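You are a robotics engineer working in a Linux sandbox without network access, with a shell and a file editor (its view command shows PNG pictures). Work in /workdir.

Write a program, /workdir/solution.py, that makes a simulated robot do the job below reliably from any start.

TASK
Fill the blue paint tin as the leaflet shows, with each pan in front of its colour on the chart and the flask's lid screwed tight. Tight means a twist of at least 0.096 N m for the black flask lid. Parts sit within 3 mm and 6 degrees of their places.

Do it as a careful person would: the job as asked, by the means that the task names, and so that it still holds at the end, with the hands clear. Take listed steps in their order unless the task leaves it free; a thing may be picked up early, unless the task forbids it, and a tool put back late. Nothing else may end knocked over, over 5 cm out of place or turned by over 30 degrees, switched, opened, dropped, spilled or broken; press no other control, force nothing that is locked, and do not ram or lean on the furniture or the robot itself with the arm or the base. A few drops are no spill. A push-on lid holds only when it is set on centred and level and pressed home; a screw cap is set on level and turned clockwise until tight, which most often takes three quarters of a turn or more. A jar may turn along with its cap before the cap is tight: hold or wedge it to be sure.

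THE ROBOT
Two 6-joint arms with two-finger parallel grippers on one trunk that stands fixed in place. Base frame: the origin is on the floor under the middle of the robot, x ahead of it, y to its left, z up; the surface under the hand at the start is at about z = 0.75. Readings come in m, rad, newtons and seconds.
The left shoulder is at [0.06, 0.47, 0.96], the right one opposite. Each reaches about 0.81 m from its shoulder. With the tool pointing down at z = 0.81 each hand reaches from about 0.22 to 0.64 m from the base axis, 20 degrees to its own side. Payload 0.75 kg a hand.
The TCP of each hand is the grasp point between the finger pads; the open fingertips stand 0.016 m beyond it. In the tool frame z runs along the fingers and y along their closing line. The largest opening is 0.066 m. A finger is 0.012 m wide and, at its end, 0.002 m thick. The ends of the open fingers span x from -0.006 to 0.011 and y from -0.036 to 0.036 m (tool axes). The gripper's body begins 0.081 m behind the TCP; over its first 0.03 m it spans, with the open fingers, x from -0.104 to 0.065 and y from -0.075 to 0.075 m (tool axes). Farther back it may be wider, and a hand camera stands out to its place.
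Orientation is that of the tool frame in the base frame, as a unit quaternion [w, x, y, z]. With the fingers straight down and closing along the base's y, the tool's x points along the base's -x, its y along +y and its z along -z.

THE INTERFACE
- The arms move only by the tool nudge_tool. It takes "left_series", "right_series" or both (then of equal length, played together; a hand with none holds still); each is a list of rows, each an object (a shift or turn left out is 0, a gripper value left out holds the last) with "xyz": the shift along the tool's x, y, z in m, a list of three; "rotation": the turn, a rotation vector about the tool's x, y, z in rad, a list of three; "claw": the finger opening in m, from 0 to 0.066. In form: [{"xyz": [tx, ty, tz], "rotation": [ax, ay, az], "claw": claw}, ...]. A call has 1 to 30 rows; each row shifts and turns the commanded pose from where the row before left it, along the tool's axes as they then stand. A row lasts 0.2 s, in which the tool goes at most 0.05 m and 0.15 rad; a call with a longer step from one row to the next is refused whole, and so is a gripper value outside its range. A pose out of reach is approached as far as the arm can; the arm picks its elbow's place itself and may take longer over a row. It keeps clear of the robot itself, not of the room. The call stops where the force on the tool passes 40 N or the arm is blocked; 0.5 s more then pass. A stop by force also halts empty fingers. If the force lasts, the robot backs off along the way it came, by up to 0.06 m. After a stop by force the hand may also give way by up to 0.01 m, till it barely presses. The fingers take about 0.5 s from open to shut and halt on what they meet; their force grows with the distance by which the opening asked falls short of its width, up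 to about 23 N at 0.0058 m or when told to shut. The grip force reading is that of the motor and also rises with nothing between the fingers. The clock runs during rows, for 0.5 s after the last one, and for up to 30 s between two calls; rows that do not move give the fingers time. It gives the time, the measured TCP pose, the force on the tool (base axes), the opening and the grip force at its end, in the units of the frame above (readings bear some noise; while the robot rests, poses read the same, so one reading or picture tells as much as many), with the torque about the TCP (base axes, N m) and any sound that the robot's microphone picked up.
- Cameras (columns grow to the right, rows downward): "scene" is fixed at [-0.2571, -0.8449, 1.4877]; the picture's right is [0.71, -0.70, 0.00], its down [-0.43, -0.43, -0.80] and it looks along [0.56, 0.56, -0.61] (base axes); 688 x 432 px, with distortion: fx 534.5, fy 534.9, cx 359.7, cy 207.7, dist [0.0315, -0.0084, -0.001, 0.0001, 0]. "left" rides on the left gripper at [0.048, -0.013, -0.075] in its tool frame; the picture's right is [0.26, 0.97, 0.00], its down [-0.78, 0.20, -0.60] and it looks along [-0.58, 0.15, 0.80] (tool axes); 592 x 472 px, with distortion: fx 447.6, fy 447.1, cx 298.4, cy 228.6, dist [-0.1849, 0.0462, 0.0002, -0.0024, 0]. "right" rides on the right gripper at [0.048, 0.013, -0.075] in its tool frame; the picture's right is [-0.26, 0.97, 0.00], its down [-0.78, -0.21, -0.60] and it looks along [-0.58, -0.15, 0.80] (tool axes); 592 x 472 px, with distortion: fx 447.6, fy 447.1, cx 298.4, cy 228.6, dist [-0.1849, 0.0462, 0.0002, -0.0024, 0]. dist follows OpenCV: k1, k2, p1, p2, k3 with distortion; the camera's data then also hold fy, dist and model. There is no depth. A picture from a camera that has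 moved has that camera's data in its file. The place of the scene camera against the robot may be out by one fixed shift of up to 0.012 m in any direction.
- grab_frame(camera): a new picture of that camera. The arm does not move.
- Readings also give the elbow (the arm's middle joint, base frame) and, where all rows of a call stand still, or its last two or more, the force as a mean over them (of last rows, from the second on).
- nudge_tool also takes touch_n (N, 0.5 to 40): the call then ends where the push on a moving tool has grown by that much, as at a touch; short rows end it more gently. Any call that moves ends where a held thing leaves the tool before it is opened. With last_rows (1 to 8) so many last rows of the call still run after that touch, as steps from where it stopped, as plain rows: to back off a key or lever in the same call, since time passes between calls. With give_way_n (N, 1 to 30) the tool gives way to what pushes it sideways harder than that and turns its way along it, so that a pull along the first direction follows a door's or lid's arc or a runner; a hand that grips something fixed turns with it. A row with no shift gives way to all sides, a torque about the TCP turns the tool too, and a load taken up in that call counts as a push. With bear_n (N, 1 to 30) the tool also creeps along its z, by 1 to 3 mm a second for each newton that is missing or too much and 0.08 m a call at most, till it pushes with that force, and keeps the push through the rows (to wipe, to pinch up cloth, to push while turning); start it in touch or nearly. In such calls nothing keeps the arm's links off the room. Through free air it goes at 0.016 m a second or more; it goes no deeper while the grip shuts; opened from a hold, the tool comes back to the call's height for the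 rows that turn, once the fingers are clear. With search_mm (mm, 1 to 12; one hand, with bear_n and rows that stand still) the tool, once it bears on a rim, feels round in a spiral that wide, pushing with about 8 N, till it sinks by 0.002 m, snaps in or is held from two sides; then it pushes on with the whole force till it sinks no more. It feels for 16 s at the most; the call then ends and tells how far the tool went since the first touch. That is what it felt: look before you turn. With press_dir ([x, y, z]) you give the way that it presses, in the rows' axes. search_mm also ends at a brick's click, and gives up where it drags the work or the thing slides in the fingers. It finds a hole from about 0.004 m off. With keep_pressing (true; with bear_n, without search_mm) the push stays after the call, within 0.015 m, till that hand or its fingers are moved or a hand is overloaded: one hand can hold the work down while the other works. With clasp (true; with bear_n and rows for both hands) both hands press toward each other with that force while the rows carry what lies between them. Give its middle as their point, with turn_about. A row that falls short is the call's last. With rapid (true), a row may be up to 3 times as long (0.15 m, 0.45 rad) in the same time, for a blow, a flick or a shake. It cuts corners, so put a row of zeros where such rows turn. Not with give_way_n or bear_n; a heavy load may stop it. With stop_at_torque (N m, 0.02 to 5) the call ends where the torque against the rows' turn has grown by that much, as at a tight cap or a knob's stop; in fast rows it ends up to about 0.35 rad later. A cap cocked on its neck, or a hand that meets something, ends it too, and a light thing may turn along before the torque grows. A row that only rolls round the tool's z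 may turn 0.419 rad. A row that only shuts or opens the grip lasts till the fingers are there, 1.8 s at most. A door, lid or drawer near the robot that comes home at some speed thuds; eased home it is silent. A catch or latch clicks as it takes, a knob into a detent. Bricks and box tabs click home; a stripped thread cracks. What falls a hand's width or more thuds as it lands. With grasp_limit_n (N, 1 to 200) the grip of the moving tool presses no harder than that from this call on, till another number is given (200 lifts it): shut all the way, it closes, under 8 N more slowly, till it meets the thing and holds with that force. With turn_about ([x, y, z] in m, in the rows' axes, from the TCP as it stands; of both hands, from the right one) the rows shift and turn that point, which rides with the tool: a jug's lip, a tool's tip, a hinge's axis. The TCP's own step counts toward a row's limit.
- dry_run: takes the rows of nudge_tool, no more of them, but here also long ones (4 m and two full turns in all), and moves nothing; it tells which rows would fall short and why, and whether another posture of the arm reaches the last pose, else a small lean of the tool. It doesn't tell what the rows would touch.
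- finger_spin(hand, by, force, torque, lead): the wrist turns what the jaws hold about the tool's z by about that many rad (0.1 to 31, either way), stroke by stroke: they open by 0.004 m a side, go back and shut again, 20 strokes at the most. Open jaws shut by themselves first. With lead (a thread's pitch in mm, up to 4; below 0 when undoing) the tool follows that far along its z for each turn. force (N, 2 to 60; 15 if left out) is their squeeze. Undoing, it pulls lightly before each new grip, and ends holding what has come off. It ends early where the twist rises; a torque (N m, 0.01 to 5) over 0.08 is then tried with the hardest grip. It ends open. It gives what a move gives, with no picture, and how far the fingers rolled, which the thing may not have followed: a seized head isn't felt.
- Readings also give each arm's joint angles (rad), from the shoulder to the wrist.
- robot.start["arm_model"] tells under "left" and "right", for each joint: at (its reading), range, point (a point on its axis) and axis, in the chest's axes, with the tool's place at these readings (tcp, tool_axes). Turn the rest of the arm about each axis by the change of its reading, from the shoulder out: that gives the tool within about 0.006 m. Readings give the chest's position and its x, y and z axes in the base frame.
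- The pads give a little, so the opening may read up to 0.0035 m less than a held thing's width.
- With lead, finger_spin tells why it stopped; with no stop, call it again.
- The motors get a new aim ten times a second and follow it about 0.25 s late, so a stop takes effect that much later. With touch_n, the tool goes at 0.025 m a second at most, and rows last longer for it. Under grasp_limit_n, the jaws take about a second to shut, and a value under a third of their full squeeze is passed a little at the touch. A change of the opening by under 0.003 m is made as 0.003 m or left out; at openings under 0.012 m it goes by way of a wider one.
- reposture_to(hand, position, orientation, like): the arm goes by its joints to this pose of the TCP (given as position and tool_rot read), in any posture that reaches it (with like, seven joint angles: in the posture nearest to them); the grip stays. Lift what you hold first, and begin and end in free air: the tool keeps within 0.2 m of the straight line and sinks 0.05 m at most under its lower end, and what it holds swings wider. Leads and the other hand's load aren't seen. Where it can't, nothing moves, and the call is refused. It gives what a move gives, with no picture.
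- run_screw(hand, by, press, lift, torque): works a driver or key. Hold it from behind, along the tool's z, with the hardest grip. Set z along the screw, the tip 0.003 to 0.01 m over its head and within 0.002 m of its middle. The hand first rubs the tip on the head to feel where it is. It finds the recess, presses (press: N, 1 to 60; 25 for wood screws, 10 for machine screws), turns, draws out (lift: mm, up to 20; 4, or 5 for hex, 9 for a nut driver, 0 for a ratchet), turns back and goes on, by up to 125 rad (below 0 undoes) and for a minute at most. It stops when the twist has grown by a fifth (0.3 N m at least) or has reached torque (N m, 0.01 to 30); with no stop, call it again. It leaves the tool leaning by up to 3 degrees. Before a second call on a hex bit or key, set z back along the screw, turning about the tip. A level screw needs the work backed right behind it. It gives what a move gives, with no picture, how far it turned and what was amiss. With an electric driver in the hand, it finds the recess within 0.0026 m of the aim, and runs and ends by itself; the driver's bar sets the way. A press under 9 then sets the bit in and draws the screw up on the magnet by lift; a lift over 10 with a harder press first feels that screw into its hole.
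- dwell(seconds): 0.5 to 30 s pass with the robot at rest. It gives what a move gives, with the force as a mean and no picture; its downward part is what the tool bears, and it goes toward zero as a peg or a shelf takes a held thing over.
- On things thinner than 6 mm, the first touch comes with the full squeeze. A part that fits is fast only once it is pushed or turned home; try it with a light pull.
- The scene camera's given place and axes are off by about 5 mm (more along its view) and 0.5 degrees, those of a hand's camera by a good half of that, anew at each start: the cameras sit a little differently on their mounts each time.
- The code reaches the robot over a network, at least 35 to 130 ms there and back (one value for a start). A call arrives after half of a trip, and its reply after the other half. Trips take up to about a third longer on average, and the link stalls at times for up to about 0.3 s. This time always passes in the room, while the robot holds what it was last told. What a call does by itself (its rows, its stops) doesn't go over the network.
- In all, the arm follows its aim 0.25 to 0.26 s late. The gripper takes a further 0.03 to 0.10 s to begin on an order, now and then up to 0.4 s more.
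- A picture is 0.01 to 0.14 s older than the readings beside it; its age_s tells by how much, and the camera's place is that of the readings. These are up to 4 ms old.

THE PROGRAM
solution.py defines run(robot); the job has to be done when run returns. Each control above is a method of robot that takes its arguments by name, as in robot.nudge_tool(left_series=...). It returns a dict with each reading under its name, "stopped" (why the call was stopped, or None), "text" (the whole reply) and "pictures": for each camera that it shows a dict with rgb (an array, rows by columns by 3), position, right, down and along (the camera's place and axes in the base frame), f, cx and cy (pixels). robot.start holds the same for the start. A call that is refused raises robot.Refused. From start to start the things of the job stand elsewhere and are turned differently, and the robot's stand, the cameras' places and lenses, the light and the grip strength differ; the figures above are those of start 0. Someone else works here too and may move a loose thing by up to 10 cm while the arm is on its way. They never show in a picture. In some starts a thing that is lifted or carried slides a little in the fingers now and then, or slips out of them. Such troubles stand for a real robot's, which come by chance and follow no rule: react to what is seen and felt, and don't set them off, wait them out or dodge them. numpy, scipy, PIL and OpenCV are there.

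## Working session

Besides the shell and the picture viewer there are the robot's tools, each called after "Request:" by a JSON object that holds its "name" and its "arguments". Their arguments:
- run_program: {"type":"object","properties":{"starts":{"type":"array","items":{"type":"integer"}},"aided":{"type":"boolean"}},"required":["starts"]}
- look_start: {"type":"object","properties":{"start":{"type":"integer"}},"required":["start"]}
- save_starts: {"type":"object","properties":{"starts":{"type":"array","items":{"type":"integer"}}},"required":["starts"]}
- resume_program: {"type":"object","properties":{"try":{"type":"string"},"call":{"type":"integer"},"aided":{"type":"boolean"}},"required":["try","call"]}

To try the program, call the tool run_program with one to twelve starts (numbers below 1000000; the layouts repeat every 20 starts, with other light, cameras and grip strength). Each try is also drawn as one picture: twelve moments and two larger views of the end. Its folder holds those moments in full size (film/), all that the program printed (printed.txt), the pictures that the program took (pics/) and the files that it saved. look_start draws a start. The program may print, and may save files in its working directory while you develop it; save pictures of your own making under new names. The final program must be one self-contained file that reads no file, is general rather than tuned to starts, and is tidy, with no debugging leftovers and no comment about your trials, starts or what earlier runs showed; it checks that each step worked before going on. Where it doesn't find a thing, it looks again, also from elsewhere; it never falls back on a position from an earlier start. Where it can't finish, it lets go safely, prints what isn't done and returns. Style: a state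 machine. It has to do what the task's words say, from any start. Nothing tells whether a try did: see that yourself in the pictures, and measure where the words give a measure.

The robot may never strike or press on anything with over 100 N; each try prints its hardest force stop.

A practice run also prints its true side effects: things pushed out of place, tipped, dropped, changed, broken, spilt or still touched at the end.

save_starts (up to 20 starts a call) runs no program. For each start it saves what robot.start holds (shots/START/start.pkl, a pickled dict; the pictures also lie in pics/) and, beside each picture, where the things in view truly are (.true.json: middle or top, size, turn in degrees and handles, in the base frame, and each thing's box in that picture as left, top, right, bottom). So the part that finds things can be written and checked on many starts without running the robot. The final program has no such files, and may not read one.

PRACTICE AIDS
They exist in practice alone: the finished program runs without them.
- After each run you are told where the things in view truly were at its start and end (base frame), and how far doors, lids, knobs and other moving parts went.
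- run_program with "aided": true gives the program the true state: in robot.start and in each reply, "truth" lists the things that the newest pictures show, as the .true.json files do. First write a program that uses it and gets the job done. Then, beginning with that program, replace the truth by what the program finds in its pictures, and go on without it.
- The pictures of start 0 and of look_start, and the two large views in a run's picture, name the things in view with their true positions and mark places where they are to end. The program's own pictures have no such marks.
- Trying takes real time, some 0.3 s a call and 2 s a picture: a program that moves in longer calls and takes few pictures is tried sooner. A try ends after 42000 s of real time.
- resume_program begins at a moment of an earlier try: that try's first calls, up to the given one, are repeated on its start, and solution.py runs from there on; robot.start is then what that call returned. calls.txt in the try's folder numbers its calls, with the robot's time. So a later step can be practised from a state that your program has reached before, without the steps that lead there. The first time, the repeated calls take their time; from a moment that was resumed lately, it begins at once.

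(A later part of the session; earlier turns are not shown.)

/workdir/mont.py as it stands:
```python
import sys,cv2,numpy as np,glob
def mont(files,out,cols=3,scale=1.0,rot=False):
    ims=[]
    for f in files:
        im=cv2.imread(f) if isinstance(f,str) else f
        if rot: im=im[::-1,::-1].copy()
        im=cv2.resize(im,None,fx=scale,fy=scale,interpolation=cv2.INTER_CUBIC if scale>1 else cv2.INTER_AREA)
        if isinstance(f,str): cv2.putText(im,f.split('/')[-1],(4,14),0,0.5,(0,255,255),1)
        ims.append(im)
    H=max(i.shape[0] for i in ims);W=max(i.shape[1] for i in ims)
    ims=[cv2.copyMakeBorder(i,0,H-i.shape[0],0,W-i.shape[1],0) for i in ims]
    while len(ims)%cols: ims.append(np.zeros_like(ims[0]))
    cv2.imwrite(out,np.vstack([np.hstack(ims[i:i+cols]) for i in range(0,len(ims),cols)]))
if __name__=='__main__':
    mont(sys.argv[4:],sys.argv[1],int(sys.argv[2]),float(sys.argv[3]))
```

Request:
{"name": "run_program", "arguments": {"starts": [16,19,18,21,22,23,24,25]}}

```text
start 16: the program ran to its end; ended at 650 s after 401 calls; force stops 0; side effects: none; picture: runs/023_start16/film.png
truly, at the start (base frame, m): yellow paint pan middle [0.233, -0.275, 0.762], turned -85.0 degrees; orange paint pan middle [0.293, 0.115, 0.762], turned -97.0 degrees; red paint pan middle [0.293, -0.215, 0.762], turned -87.0 degrees; purple paint pan middle [0.237, 0.182, 0.762], turned 90.0 degrees; blue paint pan middle [0.233, -0.215, 0.762], turned -94.0 degrees; teal paint pan middle [0.293, 0.175, 0.762], turned -82.0 degrees; green paint pan middle [0.233, 0.115, 0.762], turned -92.0 degrees; brown paint pan middle [0.293, -0.275, 0.762], turned -84.0 degrees; red travel brush middle [0.367, 0.158, 0.77], turned -33.0 degrees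; square water flask middle [0.367, -0.225, 0.774], turned -90.0 degrees; black flask lid middle [0.367, -0.295, 0.763], turned -90.0 degrees; paint tin lid middle [0.356, -0.05, 0.762], turned to 180.0 degrees (shut 0.0, open 180.0); paint parts board middle [0.305, -0.05, 0.761], turned -90.0 degrees; blue paint tin middle [0.252, -0.05, 0.769], turned -90.0 degrees; paint rag middle [0.533, 0.022, 0.759], its own corners [[0.612, 0.078, 0.754], [0.626, -0.006, 0.753], [0.474, -0.073, 0.753], [0.449, 0.091, 0.754]], 80% lying open; paint tin leaflet middle [0.332, -0.604, 0.883], turned -93.0 degrees
truly, at the end (base frame, m): yellow paint pan middle [0.268, 0.052, 0.779], turned 90.0 degrees; orange paint pan middle [0.268, 0.029, 0.779], turned -90.0 degrees; red paint pan middle [0.268, 0.007, 0.779], turned -89.0 degrees; purple paint pan middle [0.268, -0.016, 0.779], turned 90.0 degrees; blue paint pan middle [0.268, -0.039, 0.779], turned 90.0 degrees; teal paint pan middle [0.268, -0.061, 0.779], turned -90.0 degrees; green paint pan middle [0.268, -0.084, 0.779], turned 90.0 degrees; brown paint pan middle [0.268, -0.106, 0.779], turned -90.0 degrees; red travel brush middle [0.228, -0.018, 0.781], turned 0.0 degrees; square water flask middle [0.254, -0.141, 0.778], turned -91.0 degrees; black flask lid middle [0.254, -0.141, 0.794], turned -120.0 degrees; paint tin leaflet middle [0.332, -0.604, 0.883], turned -93.0 degrees; eraser middle [0.5, -0.325, 0.756], turned -65.0 degrees
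truly, parts that move: paint tin lid turns from 0 (shut) to 180 (open) degrees: 180 at the start, 180 to 180 on the way, 180 at the end
Trouble: the tin was not seen where it had been
Trouble: the brush does not sit in its place

start 19: the program ran to its end; ended at 615 s after 368 calls; force stops 0; side effects: none; picture: runs/023_start19/film.png
truly, at the start (base frame, m): yellow paint pan middle [0.233, -0.275, 0.762], turned -85.0 degrees; orange paint pan middle [0.293, 0.115, 0.762], turned -97.0 degrees; red paint pan middle [0.293, -0.215, 0.762], turned -87.0 degrees; purple paint pan middle [0.233, 0.175, 0.762], turned -90.0 degrees; blue paint pan middle [0.233, -0.215, 0.762], turned -94.0 degrees; teal paint pan middle [0.293, 0.175, 0.762], turned -82.0 degrees; green paint pan middle [0.233, 0.115, 0.762], turned -92.0 degrees; brown paint pan middle [0.293, -0.275, 0.762], turned -84.0 degrees; red travel brush middle [0.367, 0.158, 0.77], turned -32.0 degrees; square water flask middle [0.365, -0.242, 0.774], turned -118.0 degrees; black flask lid middle [0.364, -0.31, 0.763], turned 137.0 degrees; paint tin lid middle [0.356, -0.05, 0.762], turned to 180.0 degrees (shut 0.0, open 180.0); paint parts board middle [0.305, -0.05, 0.761], turned -90.0 degrees; blue paint tin middle [0.252, -0.05, 0.769], turned -90.0 degrees; paint rag middle [0.533, 0.022, 0.759], its own corners [[0.612, 0.078, 0.754], [0.626, -0.006, 0.753], [0.474, -0.073, 0.753], [0.449, 0.091, 0.754]], 80% lying open; eraser middle [0.5, -0.325, 0.756], turned -65.0 degrees
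truly, at the end (base frame, m): yellow paint pan middle [0.267, 0.052, 0.779], turned 90.0 degrees; orange paint pan middle [0.267, 0.03, 0.779], turned -90.0 degrees; red paint pan middle [0.267, 0.007, 0.779], turned -90.0 degrees; purple paint pan middle [0.268, -0.015, 0.779], turned -90.0 degrees; blue paint pan middle [0.268, -0.038, 0.779], turned 90.0 degrees; teal paint pan middle [0.268, -0.061, 0.779], turned -91.0 degrees; green paint pan middle [0.267, -0.083, 0.779], turned 90.0 degrees; brown paint pan middle [0.268, -0.106, 0.779], turned -90.0 degrees; red travel brush middle [0.227, -0.019, 0.78], turned -179.0 degrees; square water flask middle [0.253, -0.141, 0.778], turned -1.0 degrees; black flask lid middle [0.253, -0.141, 0.794], turned 118.0 degrees; paint tin leaflet middle [0.301, -0.608, 0.883], turned -89.0 degrees; eraser middle [0.5, -0.325, 0.756], turned -65.0 degrees
truly, parts that move: paint tin lid turns from 0 (shut) to 180 (open) degrees: 180 at the start, 180 to 180 on the way, 180 at the end

start 18: the program ran to its end; ended at 524 s after 311 calls; force stops 0; side effects: none; picture: runs/023_start18/film.png
truly, at the start (base frame, m): yellow paint pan middle [0.333, -0.075, 0.762], turned -85.0 degrees; orange paint pan middle [0.411, 0.298, 0.762], turned -105.0 degrees; red paint pan middle [0.393, -0.015, 0.762], turned -87.0 degrees; purple paint pan middle [0.333, 0.375, 0.762], turned -90.0 degrees; blue paint pan middle [0.333, -0.015, 0.762], turned -94.0 degrees; teal paint pan middle [0.406, 0.392, 0.762], turned 13.0 degrees; green paint pan middle [0.333, 0.315, 0.762], turned -92.0 degrees; brown paint pan middle [0.393, -0.075, 0.762], turned -84.0 degrees; red travel brush middle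 [0.467, 0.358, 0.77], turned -34.0 degrees; square water flask middle [0.468, -0.044, 0.774], turned -148.0 degrees; black flask lid middle [0.47, -0.113, 0.763], turned 6.0 degrees; paint tin lid middle [0.456, 0.15, 0.762], turned to 180.0 degrees (shut 0.0, open 180.0); blue paint tin middle [0.352, 0.15, 0.769], turned -90.0 degrees; paint parts board middle [0.405, 0.15, 0.761], turned -90.0 degrees; paint rag middle [0.633, 0.222, 0.759], its own corners [[0.712, 0.278, 0.754], [0.726, 0.194, 0.753], [0.574, 0.127, 0.753], [0.549, 0.291, 0.754]], 80% lying open; watercolour block middle [0.64, 0.035, 0.754], turned -90.0 degrees
truly, at the end (base frame, m): yellow paint pan middle [0.367, 0.253, 0.779], turned -90.0 degrees; orange paint pan middle [0.367, 0.231, 0.779], turned 90.0 degrees; red paint pan middle [0.367, 0.208, 0.779], turned -90.0 degrees; purple paint pan middle [0.367, 0.185, 0.779], turned -90.0 degrees; blue paint pan middle [0.367, 0.162, 0.779], turned -90.0 degrees; teal paint pan middle [0.367, 0.14, 0.779], turned 90.0 degrees; green paint pan middle [0.367, 0.117, 0.779], turned 90.0 degrees; brown paint pan middle [0.367, 0.095, 0.779], turned 90.0 degrees; red travel brush middle [0.327, 0.183, 0.78], turned -179.0 degrees; square water flask middle [0.352, 0.06, 0.778], turned -91.0 degrees; black flask lid middle [0.352, 0.06, 0.794], turned 97.0 degrees; paint tin leaflet middle [0.424, -0.438, 0.883], turned -93.0 degrees; blue paint tin middle [0.352, 0.153, 0.769], turned -90.0 degrees
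truly, parts that move: paint tin lid turns from 0 (shut) to 180 (open) degrees: 180 at the start, 180 to 180 on the way, 180 at the end
Trouble: the flask lid is not where it was put

start 21: the program ran to its end; ended at 625 s after 378 calls; force stops 0; side effects: none; picture: runs/023_start21/film.png
truly, at the start (base frame, m): yellow paint pan middle [0.233, -0.275, 0.762], turned -85.0 degrees; orange paint pan middle [0.293, 0.115, 0.762], turned -97.0 degrees; red paint pan middle [0.293, -0.215, 0.762], turned -87.0 degrees; purple paint pan middle [0.233, 0.175, 0.762], turned -90.0 degrees; blue paint pan middle [0.233, -0.215, 0.762], turned -94.0 degrees; teal paint pan middle [0.312, 0.188, 0.762], turned -56.0 degrees; green paint pan middle [0.233, 0.115, 0.762], turned -92.0 degrees; brown paint pan middle [0.293, -0.275, 0.762], turned -84.0 degrees; red travel brush middle [0.367, 0.158, 0.77], turned -34.0 degrees; square water flask middle [0.367, -0.225, 0.774], turned -90.0 degrees; black flask lid middle [0.385, -0.292, 0.763], turned -76.0 degrees; paint tin lid middle [0.356, -0.05, 0.762], turned to 180.0 degrees (shut 0.0, open 180.0); paint parts board middle [0.305, -0.05, 0.761], turned -90.0 degrees; blue paint tin middle [0.252, -0.05, 0.769], turned -90.0 degrees; paint rag middle [0.533, 0.022, 0.759], its own corners [[0.612, 0.078, 0.754], [0.626, -0.006, 0.753], [0.474, -0.073, 0.753], [0.449, 0.091, 0.754]], 80% lying open; paint tin leaflet middle [0.324, -0.606, 0.883], turned -98.0 degrees
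truly, at the end (base frame, m): yellow paint pan middle [0.267, 0.053, 0.779], turned -89.0 degrees; orange paint pan middle [0.267, 0.03, 0.779], turned -90.0 degrees; red paint pan middle [0.267, 0.007, 0.779], turned -90.0 degrees; purple paint pan middle [0.267, -0.015, 0.779], turned 90.0 degrees; blue paint pan middle [0.268, -0.038, 0.779], turned 91.0 degrees; teal paint pan middle [0.268, -0.06, 0.779], turned -89.0 degrees; green paint pan middle [0.268, -0.083, 0.779], turned 91.0 degrees; brown paint pan middle [0.268, -0.106, 0.779], turned -89.0 degrees; red travel brush middle [0.228, -0.019, 0.78], turned -178.0 degrees; square water flask middle [0.253, -0.14, 0.778], turned 0.0 degrees; black flask lid middle [0.253, -0.14, 0.794], turned -106.0 degrees; paint tin leaflet middle [0.324, -0.606, 0.883], turned -98.0 degrees; eraser middle [0.5, -0.325, 0.756], turned -65.0 degrees
truly, parts that move: paint tin lid turns from 0 (shut) to 180 (open) degrees: 180 at the start, 180 to 180 on the way, 180 at the end
Trouble: the tin was not seen where it had been

start 22: the program ran to its end; ended at 569 s after 336 calls; force stops 0; side effects: none; picture: runs/023_start22/film.png
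truly, at the start (base frame, m): yellow paint pan middle [0.383, -0.175, 0.762], turned -85.0 degrees; orange paint pan middle [0.443, 0.215, 0.762], turned -97.0 degrees; red paint pan middle [0.443, -0.115, 0.762], turned -87.0 degrees; purple paint pan middle [0.383, 0.275, 0.762], turned -90.0 degrees; blue paint pan middle [0.383, -0.115, 0.762], turned -94.0 degrees; teal paint pan middle [0.443, 0.275, 0.762], turned -82.0 degrees; green paint pan middle [0.368, 0.197, 0.762], turned 58.0 degrees; brown paint pan middle [0.443, -0.175, 0.762], turned -84.0 degrees; red travel brush middle [0.517, 0.258, 0.77], turned -32.0 degrees; square water flask middle [0.517, -0.125, 0.774], turned -90.0 degrees; black flask lid middle [0.517, -0.195, 0.763], turned -90.0 degrees; blue paint tin middle [0.402, 0.05, 0.769], turned -90.0 degrees; paint parts board middle [0.455, 0.05, 0.761], turned -90.0 degrees; paint tin lid middle [0.506, 0.05, 0.762], turned to 180.0 degrees (shut 0.0, open 180.0); paint tin leaflet middle [0.473, -0.512, 0.883], turned -93.0 degrees; eraser middle [0.65, -0.225, 0.756], turned -65.0 degrees
truly, at the end (base frame, m): yellow paint pan middle [0.413, 0.106, 0.779], turned 90.0 degrees; orange paint pan middle [0.413, 0.128, 0.779], turned 91.0 degrees; red paint pan middle [0.413, 0.151, 0.779], turned -90.0 degrees; purple paint pan middle [0.413, 0.083, 0.779], turned -90.0 degrees; blue paint pan middle [0.414, 0.06, 0.779], turned -90.0 degrees; teal paint pan middle [0.414, 0.038, 0.779], turned -90.0 degrees; green paint pan middle [0.414, 0.015, 0.779], turned -90.0 degrees; brown paint pan middle [0.414, -0.008, 0.779], turned -90.0 degrees; red travel brush middle [0.373, 0.081, 0.78], turned -178.0 degrees; square water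 flask middle [0.399, -0.042, 0.778], turned 0.0 degrees; black flask lid middle [0.399, -0.042, 0.794], turned -121.0 degrees; paint tin leaflet middle [0.473, -0.512, 0.883], turned -93.0 degrees
truly, parts that move: paint tin lid turns from 0 (shut) to 180 (open) degrees: 180 at the start, 180 to 180 on the way, 180 at the end

start 23: the program ran to its end; ended at 549 s after 338 calls; force stops 0; side effects: none; picture: runs/023_start23/film.png
truly, at the start (base frame, m): yellow paint pan middle [0.246, -0.222, 0.762], turned 172.0 degrees; orange paint pan middle [0.293, 0.165, 0.762], turned -97.0 degrees; red paint pan middle [0.293, -0.165, 0.762], turned -87.0 degrees; purple paint pan middle [0.233, 0.225, 0.762], turned -90.0 degrees; blue paint pan middle [0.233, -0.165, 0.762], turned -94.0 degrees; teal paint pan middle [0.293, 0.225, 0.762], turned -82.0 degrees; green paint pan middle [0.233, 0.165, 0.762], turned -92.0 degrees; brown paint pan middle [0.293, -0.225, 0.762], turned -84.0 degrees; red travel brush middle [0.367, 0.208, 0.77], turned -33.0 degrees; square water flask middle [0.367, -0.175, 0.774], turned -90.0 degrees; black flask lid middle [0.377, -0.247, 0.763], turned -177.0 degrees; paint tin lid middle [0.356, 0.0, 0.762], turned to 180.0 degrees (shut 0.0, open 180.0); blue paint tin middle [0.252, 0.0, 0.769], turned -90.0 degrees; paint parts board middle [0.305, 0.0, 0.761], turned -90.0 degrees; eraser middle [0.5, -0.275, 0.756], turned -65.0 degrees; paint rag middle [0.533, 0.072, 0.759], its own corners [[0.612, 0.128, 0.754], [0.626, 0.044, 0.753], [0.474, -0.023, 0.753], [0.449, 0.141, 0.754]], 80% lying open
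truly, at the end (base frame, m): yellow paint pan middle [0.266, 0.099, 0.779], turned -90.0 degrees; orange paint pan middle [0.266, 0.077, 0.779], turned -90.0 degrees; red paint pan middle [0.267, 0.054, 0.779], turned -90.0 degrees; purple paint pan middle [0.267, 0.032, 0.779], turned -90.0 degrees; blue paint pan middle [0.267, 0.009, 0.779], turned -90.0 degrees; teal paint pan middle [0.267, -0.014, 0.779], turned -90.0 degrees; green paint pan middle [0.267, -0.037, 0.779], turned -90.0 degrees; brown paint pan middle [0.267, -0.059, 0.779], turned -90.0 degrees; red travel brush middle [0.226, 0.03, 0.78], turned -178.0 degrees; square water flask middle [0.253, -0.094, 0.778], turned -91.0 degrees; black flask lid middle [0.253, -0.094, 0.794], turned 164.0 degrees; paint tin leaflet middle [0.332, -0.578, 0.883], turned -97.0 degrees; eraser middle [0.5, -0.275, 0.756], turned -65.0 degrees
truly, parts that move: paint tin lid turns from 0 (shut) to 180 (open) degrees: 180 at the start, 180 to 180 on the way, 180 at the end

start 24: the program ran to its end; ended at 718 s after 403 calls; force stops 0; side effects: none; picture: runs/023_start24/film.png
truly, at the start (base frame, m): yellow paint pan middle [0.418, -0.126, 0.762], turned -2.0 degrees; orange paint pan middle [0.493, 0.265, 0.762], turned -97.0 degrees; red paint pan middle [0.493, -0.065, 0.762], turned -87.0 degrees; purple paint pan middle [0.416, 0.34, 0.762], turned 86.0 degrees; blue paint pan middle [0.433, -0.065, 0.762], turned -94.0 degrees; teal paint pan middle [0.48, 0.337, 0.762], turned -147.0 degrees; green paint pan middle [0.433, 0.265, 0.762], turned -92.0 degrees; brown paint pan middle [0.493, -0.125, 0.762], turned -84.0 degrees; red travel brush middle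 [0.567, 0.308, 0.77], turned -31.0 degrees; square water flask middle [0.567, -0.075, 0.774], turned -90.0 degrees; black flask lid middle [0.553, -0.156, 0.763], turned 125.0 degrees; blue paint tin middle [0.452, 0.1, 0.769], turned -90.0 degrees; paint parts board middle [0.505, 0.1, 0.761], turned -90.0 degrees; paint tin lid middle [0.556, 0.1, 0.762], turned to 180.0 degrees (shut 0.0, open 180.0)
truly, at the end (base frame, m): yellow paint pan middle [0.465, 0.202, 0.779], turned 90.0 degrees; orange paint pan middle [0.465, 0.179, 0.779], turned 90.0 degrees; red paint pan middle [0.464, 0.157, 0.779], turned -90.0 degrees; purple paint pan middle [0.464, 0.134, 0.779], turned 89.0 degrees; blue paint pan middle [0.464, 0.112, 0.779], turned -91.0 degrees; teal paint pan middle [0.464, 0.089, 0.779], turned -90.0 degrees; green paint pan middle [0.464, 0.067, 0.779], turned 90.0 degrees; brown paint pan middle [0.463, 0.044, 0.779], turned -90.0 degrees; red travel brush middle [0.424, 0.131, 0.78], turned -179.0 degrees; square water flask middle [0.448, 0.009, 0.778], turned -1.0 degrees; black flask lid middle [0.448, 0.009, 0.794], turned -158.0 degrees; paint tin leaflet middle [0.55, -0.456, 0.883], turned -95.0 degrees
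truly, parts that move: paint tin lid turns from 0 (shut) to 180 (open) degrees: 180 at the start, 180 to 180 on the way, 180 at the end

start 25: the program ran to its end; ended at 631 s after 370 calls; force stops 0; side effects: none; picture: runs/023_start25/film.png
truly, at the start (base frame, m): yellow paint pan middle [0.414, -0.124, 0.762], turned 0.0 degrees; orange paint pan middle [0.493, 0.265, 0.762], turned -97.0 degrees; red paint pan middle [0.493, -0.065, 0.762], turned -87.0 degrees; purple paint pan middle [0.433, 0.325, 0.762], turned -90.0 degrees; blue paint pan middle [0.433, -0.065, 0.762], turned -94.0 degrees; teal paint pan middle [0.493, 0.325, 0.762], turned -82.0 degrees; green paint pan middle [0.42, 0.279, 0.762], turned -136.0 degrees; brown paint pan middle [0.493, -0.125, 0.762], turned -84.0 degrees; red travel brush middle [0.567, 0.308, 0.77], turned -31.0 degrees; square water flask middle [0.554, -0.063, 0.774], turned 89.0 degrees; black flask lid middle [0.567, -0.145, 0.763], turned -90.0 degrees; blue paint tin middle [0.452, 0.1, 0.769], turned -90.0 degrees; paint parts board middle [0.505, 0.1, 0.761], turned -90.0 degrees; paint tin lid middle [0.556, 0.1, 0.762], turned to 180.0 degrees (shut 0.0, open 180.0)
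truly, at the end (base frame, m): yellow paint pan middle [0.466, 0.202, 0.779], turned 90.0 degrees; orange paint pan middle [0.466, 0.179, 0.779], turned 90.0 degrees; red paint pan middle [0.465, 0.157, 0.779], turned -90.0 degrees; purple paint pan middle [0.466, 0.134, 0.779], turned -90.0 degrees; blue paint pan middle [0.465, 0.111, 0.779], turned -91.0 degrees; teal paint pan middle [0.465, 0.089, 0.779], turned -90.0 degrees; green paint pan middle [0.465, 0.066, 0.779], turned 90.0 degrees; brown paint pan middle [0.465, 0.044, 0.779], turned -90.0 degrees; red travel brush middle [0.426, 0.131, 0.78], turned -179.0 degrees; square water flask middle [0.45, 0.009, 0.778], turned 179.0 degrees; black flask lid middle [0.45, 0.009, 0.794], turned -16.0 degrees; paint tin leaflet middle [0.526, -0.477, 0.883], turned -95.0 degrees
truly, parts that move: paint tin lid turns from 0 (shut) to 180 (open) degrees: 180 at the start, 180 to 180 on the way, 180 at the end
Trouble: the left hand is held back
```

View /workdir/runs/023_start22/film.png

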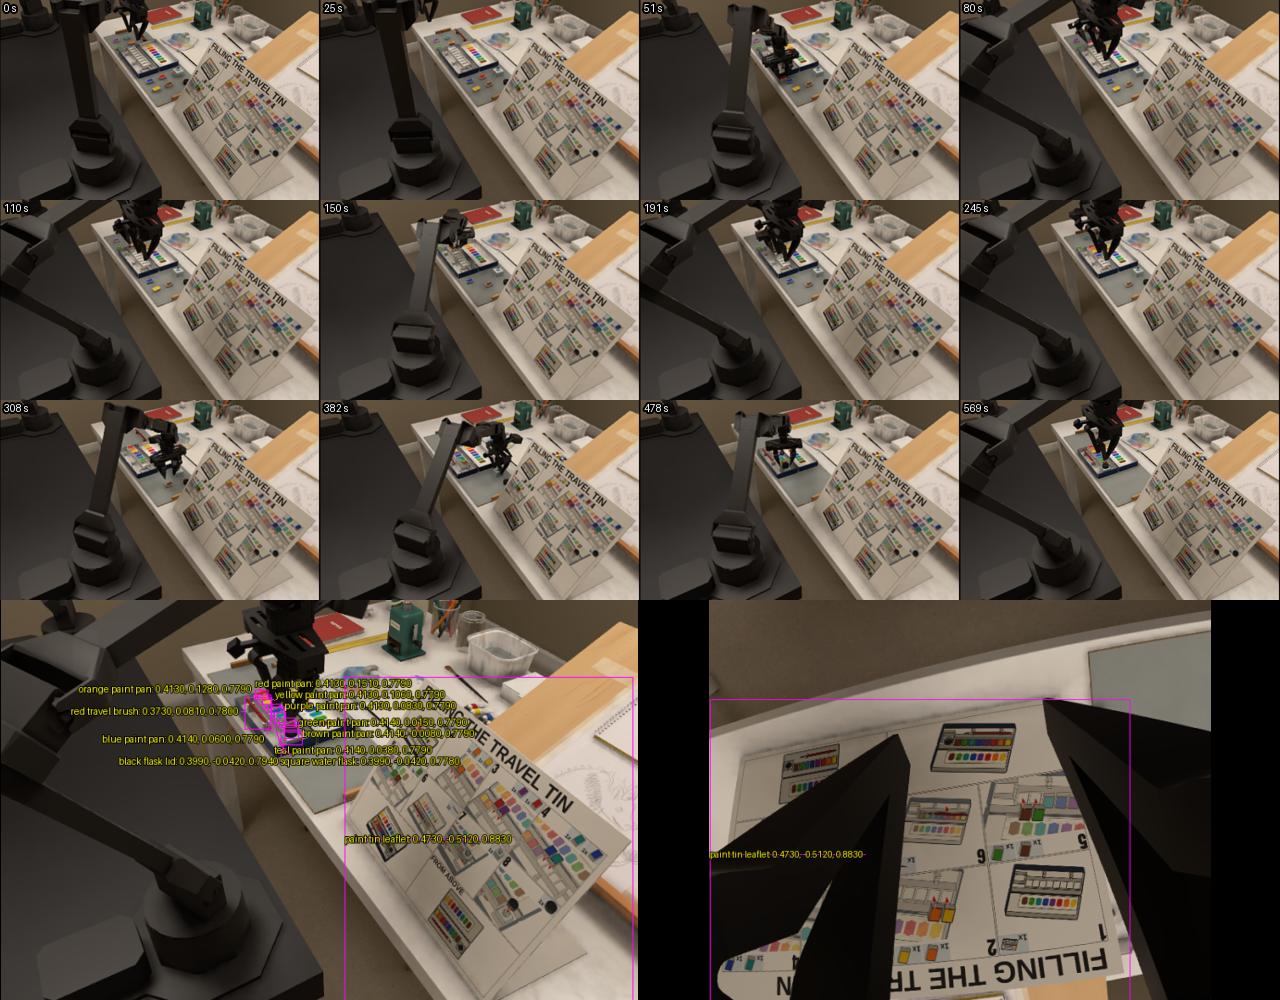

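```bash
cd /workdir && cat src/find.py && ls runs/023_start22/pics | head -20 && head -40 runs/023_start22/trace.txt
```

```text
def chart_guesses(view):
    """Poses of the tin that put its chart on a row of evenly spaced colour patches, the likeliest first."""
    spots = [(middle, k) for k, colour in enumerate(HUES) if colour != "brown"
             for middle, _, length, width, _ in view.patches(view.tinted(HUES[colour]), CHART_Z * MM)
             if 24 < length < 42 and 12 < width < 24]
    if len(spots) < 3:
        return []
    middles, kinds = np.array([s[0] for s in spots]), np.array([s[1] for s in spots])
    eye, guesses = view.T[:3, 3] / MM, []
    for i, j in zip(*np.nonzero(abs(np.linalg.norm(middles[:, None] - middles, axis=2) - WELL_PITCH) < 4)):
        pitch = middles[j] - middles[i]
        for _ in range(2):
            place = np.round((middles - middles[i]) @ pitch / (pitch @ pitch))
            row = (np.linalg.norm(middles - middles[i] - np.outer(place, pitch), axis=1) < 5) & (abs(place) < 8)
            pitch = np.polyfit(place[row], middles[row], 1)[0] if row.sum() > 2 else pitch
        for first in range(int(-place[row].min()), int(8 - place[row].max()) if row.sum() > 2 else 0):
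            k = (first + place[row]).astype(int)
            yaw = np.arctan2(pitch[0], -pitch[1])
            middle = eye + (np.r_[middles[row].mean(0), CHART_Z] - eye) * WELL_PITCH / np.linalg.norm(pitch)
            T = flat(*middle, yaw) @ flat(-CHART_X, -WELL_YS[k].mean(), -CHART_Z)
            if all(np.linalg.norm(unstep(inverse(T) @ other)) > 0.012 for _, other in guesses):
                guesses.append((row.sum() + np.sum(kinds[row] == k) + np.cos(yaw), T))
    return [T for _, T in sorted(guesses, key=lambda g: -g[0])]


def find_tin(view):
    """The tin's fit in the picture, with no earlier knowledge of its place."""
    for T in chart_guesses(view)[:6]:
        fit = align(view, inverse(view.T) @ T, tin_model, [0.02] * 3 + [0.07] * 3, (16, 12, 8, 6, 4, 3, 2))
        if fit.share > 0.6 and fit.count > 150:
            return fit
    return None


def follow_tin(arm, view):
    """The tin's fit near where the arm expects it."""
    B = lever(-arm.pose()[:3, 3])
    doubt = arm.skew.covariance(arm.q) * 4 + np.diag([0.7 * MM] * 3 + [0.004] * 3) ** 2
    blur = 450 * np.sqrt(np.trace(doubt[:3, :3]) / 0.15 ** 2 + np.trace(doubt[3:, 3:])) / 2
    fit = align(view, inverse(view.T), tin_model, B @ doubt @ B.T, search=int(min(blur + 8, 50)) * (blur > 7))
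    return fit if fit.share > 0.55 and fit.count >= 30 else None


def read_chart(view):
    """The colours of the chart, in the order of the wells; None unless each is seen just once."""
    uv = view.project(np.array([[(CHART_X + dx, y, CHART_Z) for dx in range(-8, 9, 2)] for y in WELL_YS]) * MM)
    if view.clear(uv).sum(1).min() < 3:
        return None
    hue, _, value = np.array([np.median(sample(view.hsv, row[view.clear(row)]), 0) for row in uv]).T
    cost = np.array([np.abs(wrap(hue - np.mean(HUES[colour]), 360)) for colour in HUES])
    cost[list(HUES).index("brown")] += 40 * value / value.max()
    colours, wells = linear_sum_assignment(cost.T)[::-1]
    return [list(HUES)[k] for k in colours] if cost[colours, wells].max() < 55 else None


def find_part(view, part, heights, least):
    """The part's pose, if it stands near by at about one of these heights (mm) and that share of its outline fits."""
    found = [part.fit(view, T, [0.006, 0.006, 0.004, 0.02, 0.02, 0.25], 10) for z in heights
             for T in part.guesses(view, z) if np.linalg.norm(T[:3, 3] - view.T[:3, 3]) < 0.36]
    found = [(share, T) for T, share in found if share > least and part.confirmed(view, T)]
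    return max(found, key=lambda f: f[0])[1] if found else None
000_left.json
000_left.png
000_right.json
000_right.png
000_scene.json
000_scene.png
006_left.json
006_left.png
009_left.json
009_left.png
012_left.json
012_left.png
017_right.json
017_right.png
020_right.json
020_right.png
023_right.json
023_right.png
026_right.json
026_right.png
PREPARE None
LOCATE_TIN None
   look 1 left True [-409.6  -60.3   -4.   -41.5  -37.8   12.2] t 12.7
   look 2 left True [ 2.1  1.4  2.3 -7.6  3.1  7.2] t 15.6
     anchor [414.4  52.8 771.4   0.    0.   -0.7]
SURVEY None
   look 3 left True [ 2.3  1.   2.4 -6.1 -2.5  5.7] t 18.0
     seen [('orange pan', [41, 165, -1]), ('purple pan', [-19, 226, -7]), ('teal pan', [43, 227, -9]), ('green pan', [-34, 146, -5]), ('brush', [116, 208, 13])]
   look 4 right True [ -1.3  19.    0.9  -1.5  -0.2 -18.9] t 28.4
     seen [('red pan', [42, -165, -1]), ('yellow pan', [98, 93, -1])]
   look 5 right True [ 0.1  0.8  0.7 -4.6 -4.4 -1.5] t 32.4
     seen [('red pan', [42, -165, -2]), ('yellow pan', [-19, -225, 0]), ('blue pan', [-19, -165, -3]), ('brown pan', [42, -226, -5]), ('flask', [115, -176, 2]), ('flask lid', [114, -245, 2])]
PLAN red pan right cost 12.7 tilt 0 [ -38. -137.    0.    0.    0.    0.]
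PICK red pan
   look 6 right True [ 0.1  0.1 -0.8  1.7  5.5 -0.9] t 38.8
     fit red pan 1.0 [  41.1 -164.8   -0.    -0.2   -0.     3. ]
     seen [('blue pan', [-20, -164, -1]), ('flask', [116, -175, 0])]
     move 10 [ 0.9 -0.9  3.2  2.1 -5.   0.6] q3 1.24
     move 10 [-1.3 -0.2  1.8  1.   2.3 -2.9] q3 1.24
   look 7 right True [ 0.1  0.   0.5 -0.9  0.2  0.6] t 43.3
     fit red pan 1.0 [  41.1 -164.9    0.2   -0.4   -0.     3.1]
     move 10 [-0.3 -0.2 -0.1  1.5 -1.9  2.6] q3 1.25
     gap 28.9 held [ 0.   0.8  0.1  0.1 -0.   0. ]
CARRY red pan
   look 8 right True [-0.1  0.2 -0.3  1.2 -0.8  0.5] t 49.0
     fit red pan 0.98 [ -39.3 -138.3   38.4    0.4   -0.     0.1]
     fit red pan 1.0 [ -39.3 -138.7   38.9   -0.1   -0.     0.1]
SET_DOWN red pan
     move 10 [-0.6 -0.5 -0.7 -1.2 -0.1 -0.3] q3 1.45
   look 9 right True [-0.1 -0.1 -0.1 -0.2  0.1 -0.2] t 51.0
     fit red pan 1.0 [ -38.9 -137.8    4.2   -0.1   -0.1    0. ]
     fit red pan 1.0 [ -38.8 -138.4    4.9   -1.    -0.     0. ]
     move 3 [-1.5 -1.3 -0.3 -8.   4.7 -1.3] q3 1.45
RELEASE red pan
   look 10 right True [-0.1 -0.  -0.  -0.1 -0.1 -0.1] t 55.1
     fit red pan 1.0 [ -39.7 -139.2   -0.1   -0.2   -0.1   -0. ]
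PLAN red pan left cost 4.8 tilt 20 final
PICK red pan
   look 11 left True [-0.2  4.1 -1.5  4.7  5.2  8.6] t 68.4
     fit red pan 1.0 [ -39.6 -139.8   -0.8    0.8   -0.2   -0.2]
```

```bash
cd /workdir && python3 - <<'E'
import glob
from PIL import Image
ims=[]
for r in ['023_start22','023_start16','023_start25','023_start24']:
    f=sorted(glob.glob(f'runs/{r}/pics/*_left.png'))[-1]; ims.append(Image.open(f).convert('RGB'))
W,H=ims[0].size
o=Image.new('RGB',(W*2,H*2))
for i,m in enumerate(ims): o.paste(m,(i%2*W,i//2*H))
o.save('v/c.png')
E
grep -n -B12 -A14 "Trouble" runs/023_start16/trace.txt | cut -c1-160
```

```text
332-     fit brush 1.0 [-29.9  31.6  41.3   0.7   0.4  -0.5]
333-     fit brush 1.0 [-29.9  31.6  41.4   1.1   0.4  -0.6]
334-LAY_IN brush
335-     move 8 [-2.2  2.1 -1.8 13.6  6.2 -2.5] q3 1.08
336-     move 8 [-2.   1.9 -2.  11.7  5.  -3.1] q3 1.09
337-     move 8 [-1.7  0.8 -0.7  6.1  2.2 -2.2] q3 1.09
338-   look 74 left True [ 0.1  0.  -0.   0.4 -0.4 -0.4] t 392.7
339-     fit brush 1.0 [-26.6  30.6  31.8   0.4   0.1  -0.1]
340-     fit brush 1.0 [-26.6  30.6  31.9   0.5   0.1  -0.2]
341-     move 2 [ 0.2  1.4  1.1  5.   4.6 -3.9] q3 1.09
342-   look 75 left False [0. 0. 0. 0. 0. 0.] t 394.9
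343-   look 76 left True [ 0.8 -0.3 -0.1  0.3 -0.8 -1.5] t 399.7
344:Trouble: the tin was not seen where it had been
345-RECOVER brush
346-CARRY brush
347-   look 77 left True [-0.3  0.2  0.   0.2  0.   0.6] t 404.4
348-     fit brush 1.0 [-24.2  29.2  44.6  -0.4  -0.3   0. ]
349-     fit brush 1.0 [-24.2  29.2  44.5  -0.2  -0.3  -0. ]
350-LAY_IN brush
351-     move 8 [ 0.5  0.6 -0.5  2.3  0.  -3.1] q3 1.09
352-     move 8 [ 0.7 -0.3  0.2 -2.1 -1.1  2.7] q3 1.09
353-   look 78 left True [-0.1 -0.1 -0.  -0.1 -0.2  0.1] t 407.1
354-     fit brush 1.0 [-24.4  29.5  32.5  -0.1  -0.1   0.2]
355-     fit brush 1.0 [-24.5  29.5  32.5  -0.2  -0.1   0.2]
356-     move 2 [ 0.5 -1.5  2.5 -9.1 -1.7  0.8] q3 1.09
357-   look 79 left True [-0.2 -0.2 -0.  -0.   0.   1. ] t 409.4
358-     fit brush 1.0 [-24.7  28.2  26.4  -0.6  -0.1   0.1]
359-     fit brush 1.0 [-24.7  28.2  26.3  -0.7  -0.1   0.1]
360-RELEASE brush
361-   look 80 left True [ 0.2  0.  -0.2  0.4 -1.5 -0.7] t 413.8
362-     fit brush 1.0 [-24.9  25.8  22.4   0.1  -0.    0. ]
363-     fit brush 1.0 [-24.8  27.4  24.4   0.   -0.    0. ]
364:Trouble: the brush does not sit in its place
365-RECOVER brush
366-PLAN brush left cost 8.0 tilt 20 final
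367-PICK brush
368-   look 81 left True [ 0.  -0.4  0.1 -1.  -1.4 -1.4] t 415.6
369-     fit brush 1.0 [-24.8  25.   22.    0.3  -0.   -0.1]
370-     fit brush 0.99 [-24.6  27.5  24.4   0.   -0.    0. ]
371-     seen []
372-     move 10 [-0.3  0.4 -0.1  3.2  3.5  1.3] q3 1.29
373-   look 82 left True [ 0.2 -0.2 -0.  -0.9 -0.2  0.6] t 417.5
374-     fit brush 0.93 [-25.   23.6  21.4   0.2   0.   -0.2]
375-     fit brush 0.86 [-24.8  27.5  24.5   0.    0.   -0.2]
376-     move 10 [ 0.6 -1.1  0.7 -4.8 -2.7  1.4] q3 1.30
377-     move 10 [-0.5  1.  -1.   2.6  1.8 -2.5] q3 1.30
378-     move 10 [ 1.5 -2.   2.3 -6.1 -4.5  2.2] q3 1.30
```

View /workdir/v/c.png

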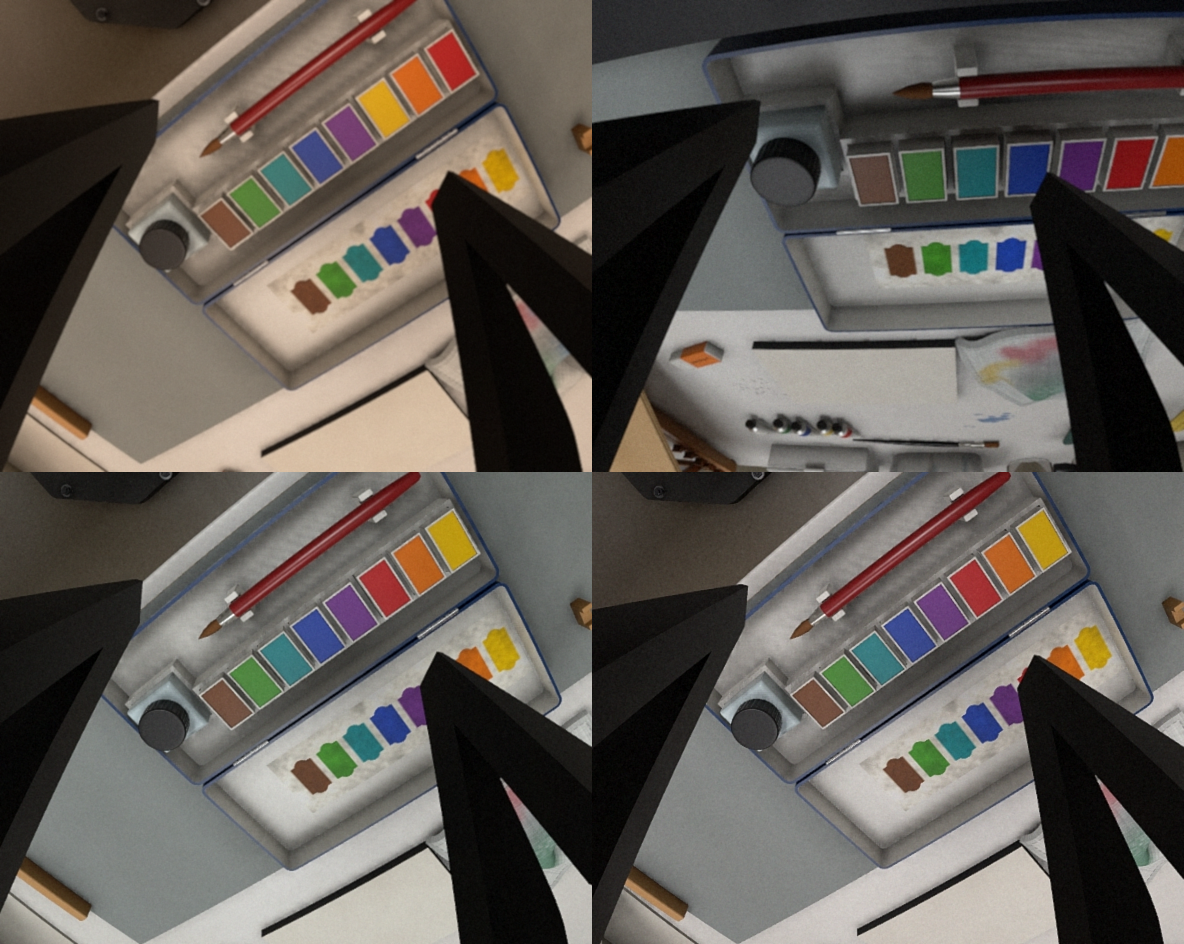

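```bash
cd /workdir && cat src/vis.py | sed -n 1,140p && grep -n "HUES" src/*.py | head; cat ov.py
```

```text
MM = 1e-3
LIGHT, CHROMA, WARM, COOL, VIVID, PALE = range(6)


def pose(p, R=np.eye(3)):
    T = np.eye(4)
    T[:3, :3], T[:3, 3] = R, p
    return T


def flat(x, y, z, yaw=0.0):
    """A level pose, its place given in mm."""
    return pose(np.array([x, y, z]) * MM, exp(yaw * EZ))


def inverse(T):
    return pose(-T[:3, :3].T @ T[:3, 3], T[:3, :3].T)


def apply(T, X):
    return np.asarray(X) @ T[:3, :3].T + T[:3, 3]


def step(d):
    return pose(d[:3], exp(d[3:]))


def unstep(T):
    return np.r_[T[:3, 3], log(T[:3, :3])]


def difference(A, B):
    """Shift and turn, in the outer axes, that take B to A."""
    return np.r_[A[:3, 3] - B[:3, 3], log(A[:3, :3] @ B[:3, :3].T)]


def shifted(T, d):
    return pose(T[:3, 3] + d[:3], exp(d[3:]) @ T[:3, :3] if len(d) > 3 else T[:3, :3])


def heading(T):
    return np.arctan2(T[1, 0], T[0, 0])


def level(T):
    return pose(T[:3, 3], exp(heading(T) * EZ))


def raised(T, mm):
    return shifted(T, EZ * mm * MM)


def turned(T, point, yaw):
    """The pose turned about the upright through the point."""
    return pose(point, exp(yaw * EZ)) @ pose(-point) @ T


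def cross_matrix(v):
    return np.cross(np.eye(3), v)


def lever(p):
    """Takes a small shift and turn about the origin to the same motion about the point p."""
    return np.block([[np.eye(3), -cross_matrix(p)], [np.zeros((3, 3)), np.eye(3)]])


def sample(image, uv):
    uv = np.asarray(uv, np.float32)
    rows = uv.reshape(len(uv), -1, 2)
    out = cv2.remap(image, rows[..., 0], rows[..., 1], cv2.INTER_LINEAR, borderMode=cv2.BORDER_REPLICATE)
    return out.reshape(uv.shape[:-1] + image.shape[2:])


class View:
    """One picture, with the camera's pose T and the channels in which edges are sought."""

    def __init__(self, picture):
        self.focal = np.array([picture["f"], picture.get("fy", picture["f"])], float)
        self.centre = np.array([picture["cx"], picture["cy"]], float)
        self.dist = np.array(picture.get("dist", np.zeros(5)), float)
        u, _, v = np.linalg.svd(np.stack([picture["right"], picture["down"], picture["along"]], 1))
        self.T = pose(picture["position"], u @ v)
        rgb = cv2.GaussianBlur(np.asarray(picture["rgb"], np.float32), (0, 0), 0.7)
        high, low = rgb.max(2), rgb.min(2)
        plain = (high - low < 0.3 * high) & (high >= np.percentile(high, 60))
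        white = np.percentile(rgb[plain] if plain.sum() > 500 else rgb.reshape(-1, 3), 80, axis=0)
        self.rgb = (rgb / np.maximum(white, 1)).astype(np.float32)
        self.hsv = cv2.cvtColor(self.rgb, cv2.COLOR_RGB2HSV)
        high, low = self.rgb.max(2), self.rgb.min(2)
        self.size = np.array(high.shape[::-1])
        red, blue = self.rgb[..., 0], self.rgb[..., 2]
        cool = cv2.GaussianBlur(np.clip(4 * (blue - red) / (blue + red + 0.05), -0.2, 0.5), (0, 0), 1.0)
        self.channels = np.stack([self.rgb.mean(2), high - low, red - blue, cool, (high - low) / (high + 0.05), low])
        self.masked = np.zeros(high.shape, bool)

    def pixel(self, Y):
        """Pixels of points given in the camera's axes."""
        z = np.maximum(Y[..., 2], 1e-3)
        x, y = np.clip(Y[..., 0] / z, -1.3, 1.3), np.clip(Y[..., 1] / z, -1.3, 1.3)
        k1, k2, p1, p2, k3 = self.dist
        r2 = x * x + y * y
        g = 1 + r2 * (k1 + r2 * (k2 + r2 * k3))
        bent = [x * g + 2 * p1 * x * y + p2 * (r2 + 2 * x * x), y * g + p1 * (r2 + 2 * y * y) + 2 * p2 * x * y]
        return np.stack(bent, -1) * self.focal + self.centre

    def project(self, X):
        return self.pixel(apply(inverse(self.T), X))

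    def on_plane(self, uv, z):
        """Where the rays through these pixels meet the level plane at z."""
        K = np.array([[self.focal[0], 0, self.centre[0]], [0, self.focal[1], self.centre[1]], [0, 0, 1]])
        plain = cv2.undistortPointsIter(np.asarray(uv, float).reshape(-1, 1, 2), K, self.dist, None, None,
                                        (cv2.TERM_CRITERIA_COUNT, 15, 0)).reshape(-1, 2)
        rays = np.c_[plain, np.ones(len(plain))] @ self.T[:3, :3].T
        return self.T[:3, 3] + rays * ((z - self.T[2, 3]) / np.minimum(rays[:, 2], -1e-3))[:, None]

    def inside(self, uv, margin=3):
        return np.all((uv >= margin) & (uv <= self.size - 1 - margin), -1)

    def clear(self, uv):
        i = np.clip(np.round(uv).astype(int), 0, self.size - 1)
        return self.inside(uv) & ~self.masked[i[..., 1], i[..., 0]]

    def tinted(self, hues, vivid=0.22):
        hue, saturation, value = np.moveaxis(self.hsv, 2, 0)
        return ((hue - hues[0]) % 360 < hues[1] - hues[0]) & (saturation > vivid) & (value > 0.12) & ~self.masked

    def cover(self, Y, grow=2):
        """Leaves out the pixels behind the hull of these points (camera's axes)."""
        mask = np.zeros(self.masked.shape, np.uint8)
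        hull = cv2.convexHull(np.round(self.pixel(Y)).astype(np.int32))
        cv2.fillConvexPoly(mask, hull, 1)
        cv2.polylines(mask, [hull], True, 1, 2 * grow)
        self.masked = self.masked | (mask > 0)

    def patches(self, mask, z):
        """Middle, heading, length, width and filled share of each patch, laid on the level plane at z."""
        mask = cv2.morphologyEx(mask.astype(np.uint8), cv2.MORPH_OPEN, np.ones((3, 3), np.uint8))
        found = []
        for contour in cv2.findContours(mask, cv2.RETR_LIST, cv2.CHAIN_APPROX_NONE)[0]:
src/find.py:5:    spots = [(middle, k) for k, colour in enumerate(HUES) if colour != "brown"
src/find.py:6:             for middle, _, length, width, _ in view.patches(view.tinted(HUES[colour]), CHART_Z * MM)
src/find.py:52:    cost = np.array([np.abs(wrap(hue - np.mean(HUES[colour]), 360)) for colour in HUES])
src/find.py:53:    cost[list(HUES).index("brown")] += 40 * value / value.max()
src/find.py:55:    return [list(HUES)[k] for k in colours] if cost[colours, wells].max() < 55 else None
src/model.py:4:HUES = {"yellow": (38, 60), "orange": (12, 36), "red": (-16, 9), "purple": (258, 305),
src/model.py:165:                for middle, yaw, length, width, _ in view.patches(view.tinted(HUES[self.colour]), (z + 12.4) * MM)
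src/model.py:183:        if not len(uv) or sample(view.tinted(HUES[self.colour], 0.15).astype(np.float32), uv).mean() < 0.6:
src/model.py:224:                for middle, yaw, length, width, _ in view.patches(view.tinted(HUES["red"], 0.4), (z + self.rest_z) * MM)
from dev import *
from mont import mont
loadsrc(globals(),'kin','vis','model','arm','find')
np.set_printoptions(precision=1,suppress=True,linewidth=220)
def fmt(T): return None if T is None else np.r_[T[:3,3]/MM,np.degrees(log(T[:3,:3]))]
def looks(run):
    L=pickle.load(open(run+'/log.pkl','rb'));E=[e for e in L if 'mount' in e]
    P=sorted((f for f in glob.glob(run+'/pics/*.png') if '/000_' not in f),key=lambda f:int(f.split('/')[-1].split('_')[0]))
    P=P[len(P)-len(E):]
    return list(zip(E,P))
def mkview(e,f):
    v=View(loadpic(f));v.T=e['T']
    for hull in finger_hulls(e['gap']): v.cover(apply(inverse(e['mount']),hull))
    return v
def draw(v,items,s=2,gain=1.0):
    im=np.clip((v.rgb*gain)**0.8*255,0,255).astype(np.uint8)[...,::-1];im=cv2.resize(im,None,fx=s,fy=s,interpolation=cv2.INTER_CUBIC)
    for T,model in items:
        C=inverse(v.T)@T;e=model(inverse(C)[:3,3]);e=e[v.clear(v.pixel(apply(C,e[:,:3])))]
        if not len(e): continue
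        uv,n=outline(v,C,e);off,st=seek(v,uv,n,e[:,9],3)
        for p,o,t in zip(uv,off,st):
            ok=abs(o)<1.2 and t>0.018
            cv2.circle(im,tuple(np.round((p+0.5)*s-0.5).astype(int).tolist()),2 if s>1.5 else 1,(0,255,0) if ok else (0,0,255),-1)
    return im
PARTS={'flask':Flask('flask',np.eye(4)),'flask lid':Lid(),'brush':Brush('brush',np.eye(4))}
for c,y in zip(HUES,WELL_YS): PARTS[c+' pan']=Pan(c,y)
if __name__=='__main__':
    LK=looks(sys.argv[1]);ims=[]
    for k in map(int,sys.argv[2:]):
        e,f=LK[k-1];v=mkview(e,f);items=[(np.eye(4),tin_model)]
        if k<len(LK) and e['held'] is not None:
            h=LK[k][0]['held'] if LK[k][0]['held'] is not None else e['held']
            items.append((v.T@inverse(e['mount'])@h,PARTS[e['part']].edges));print(k,f,'held',fmt(h))
        ims.append(draw(v,items,1.6))
    mont(ims,'v/c.png',2)
```

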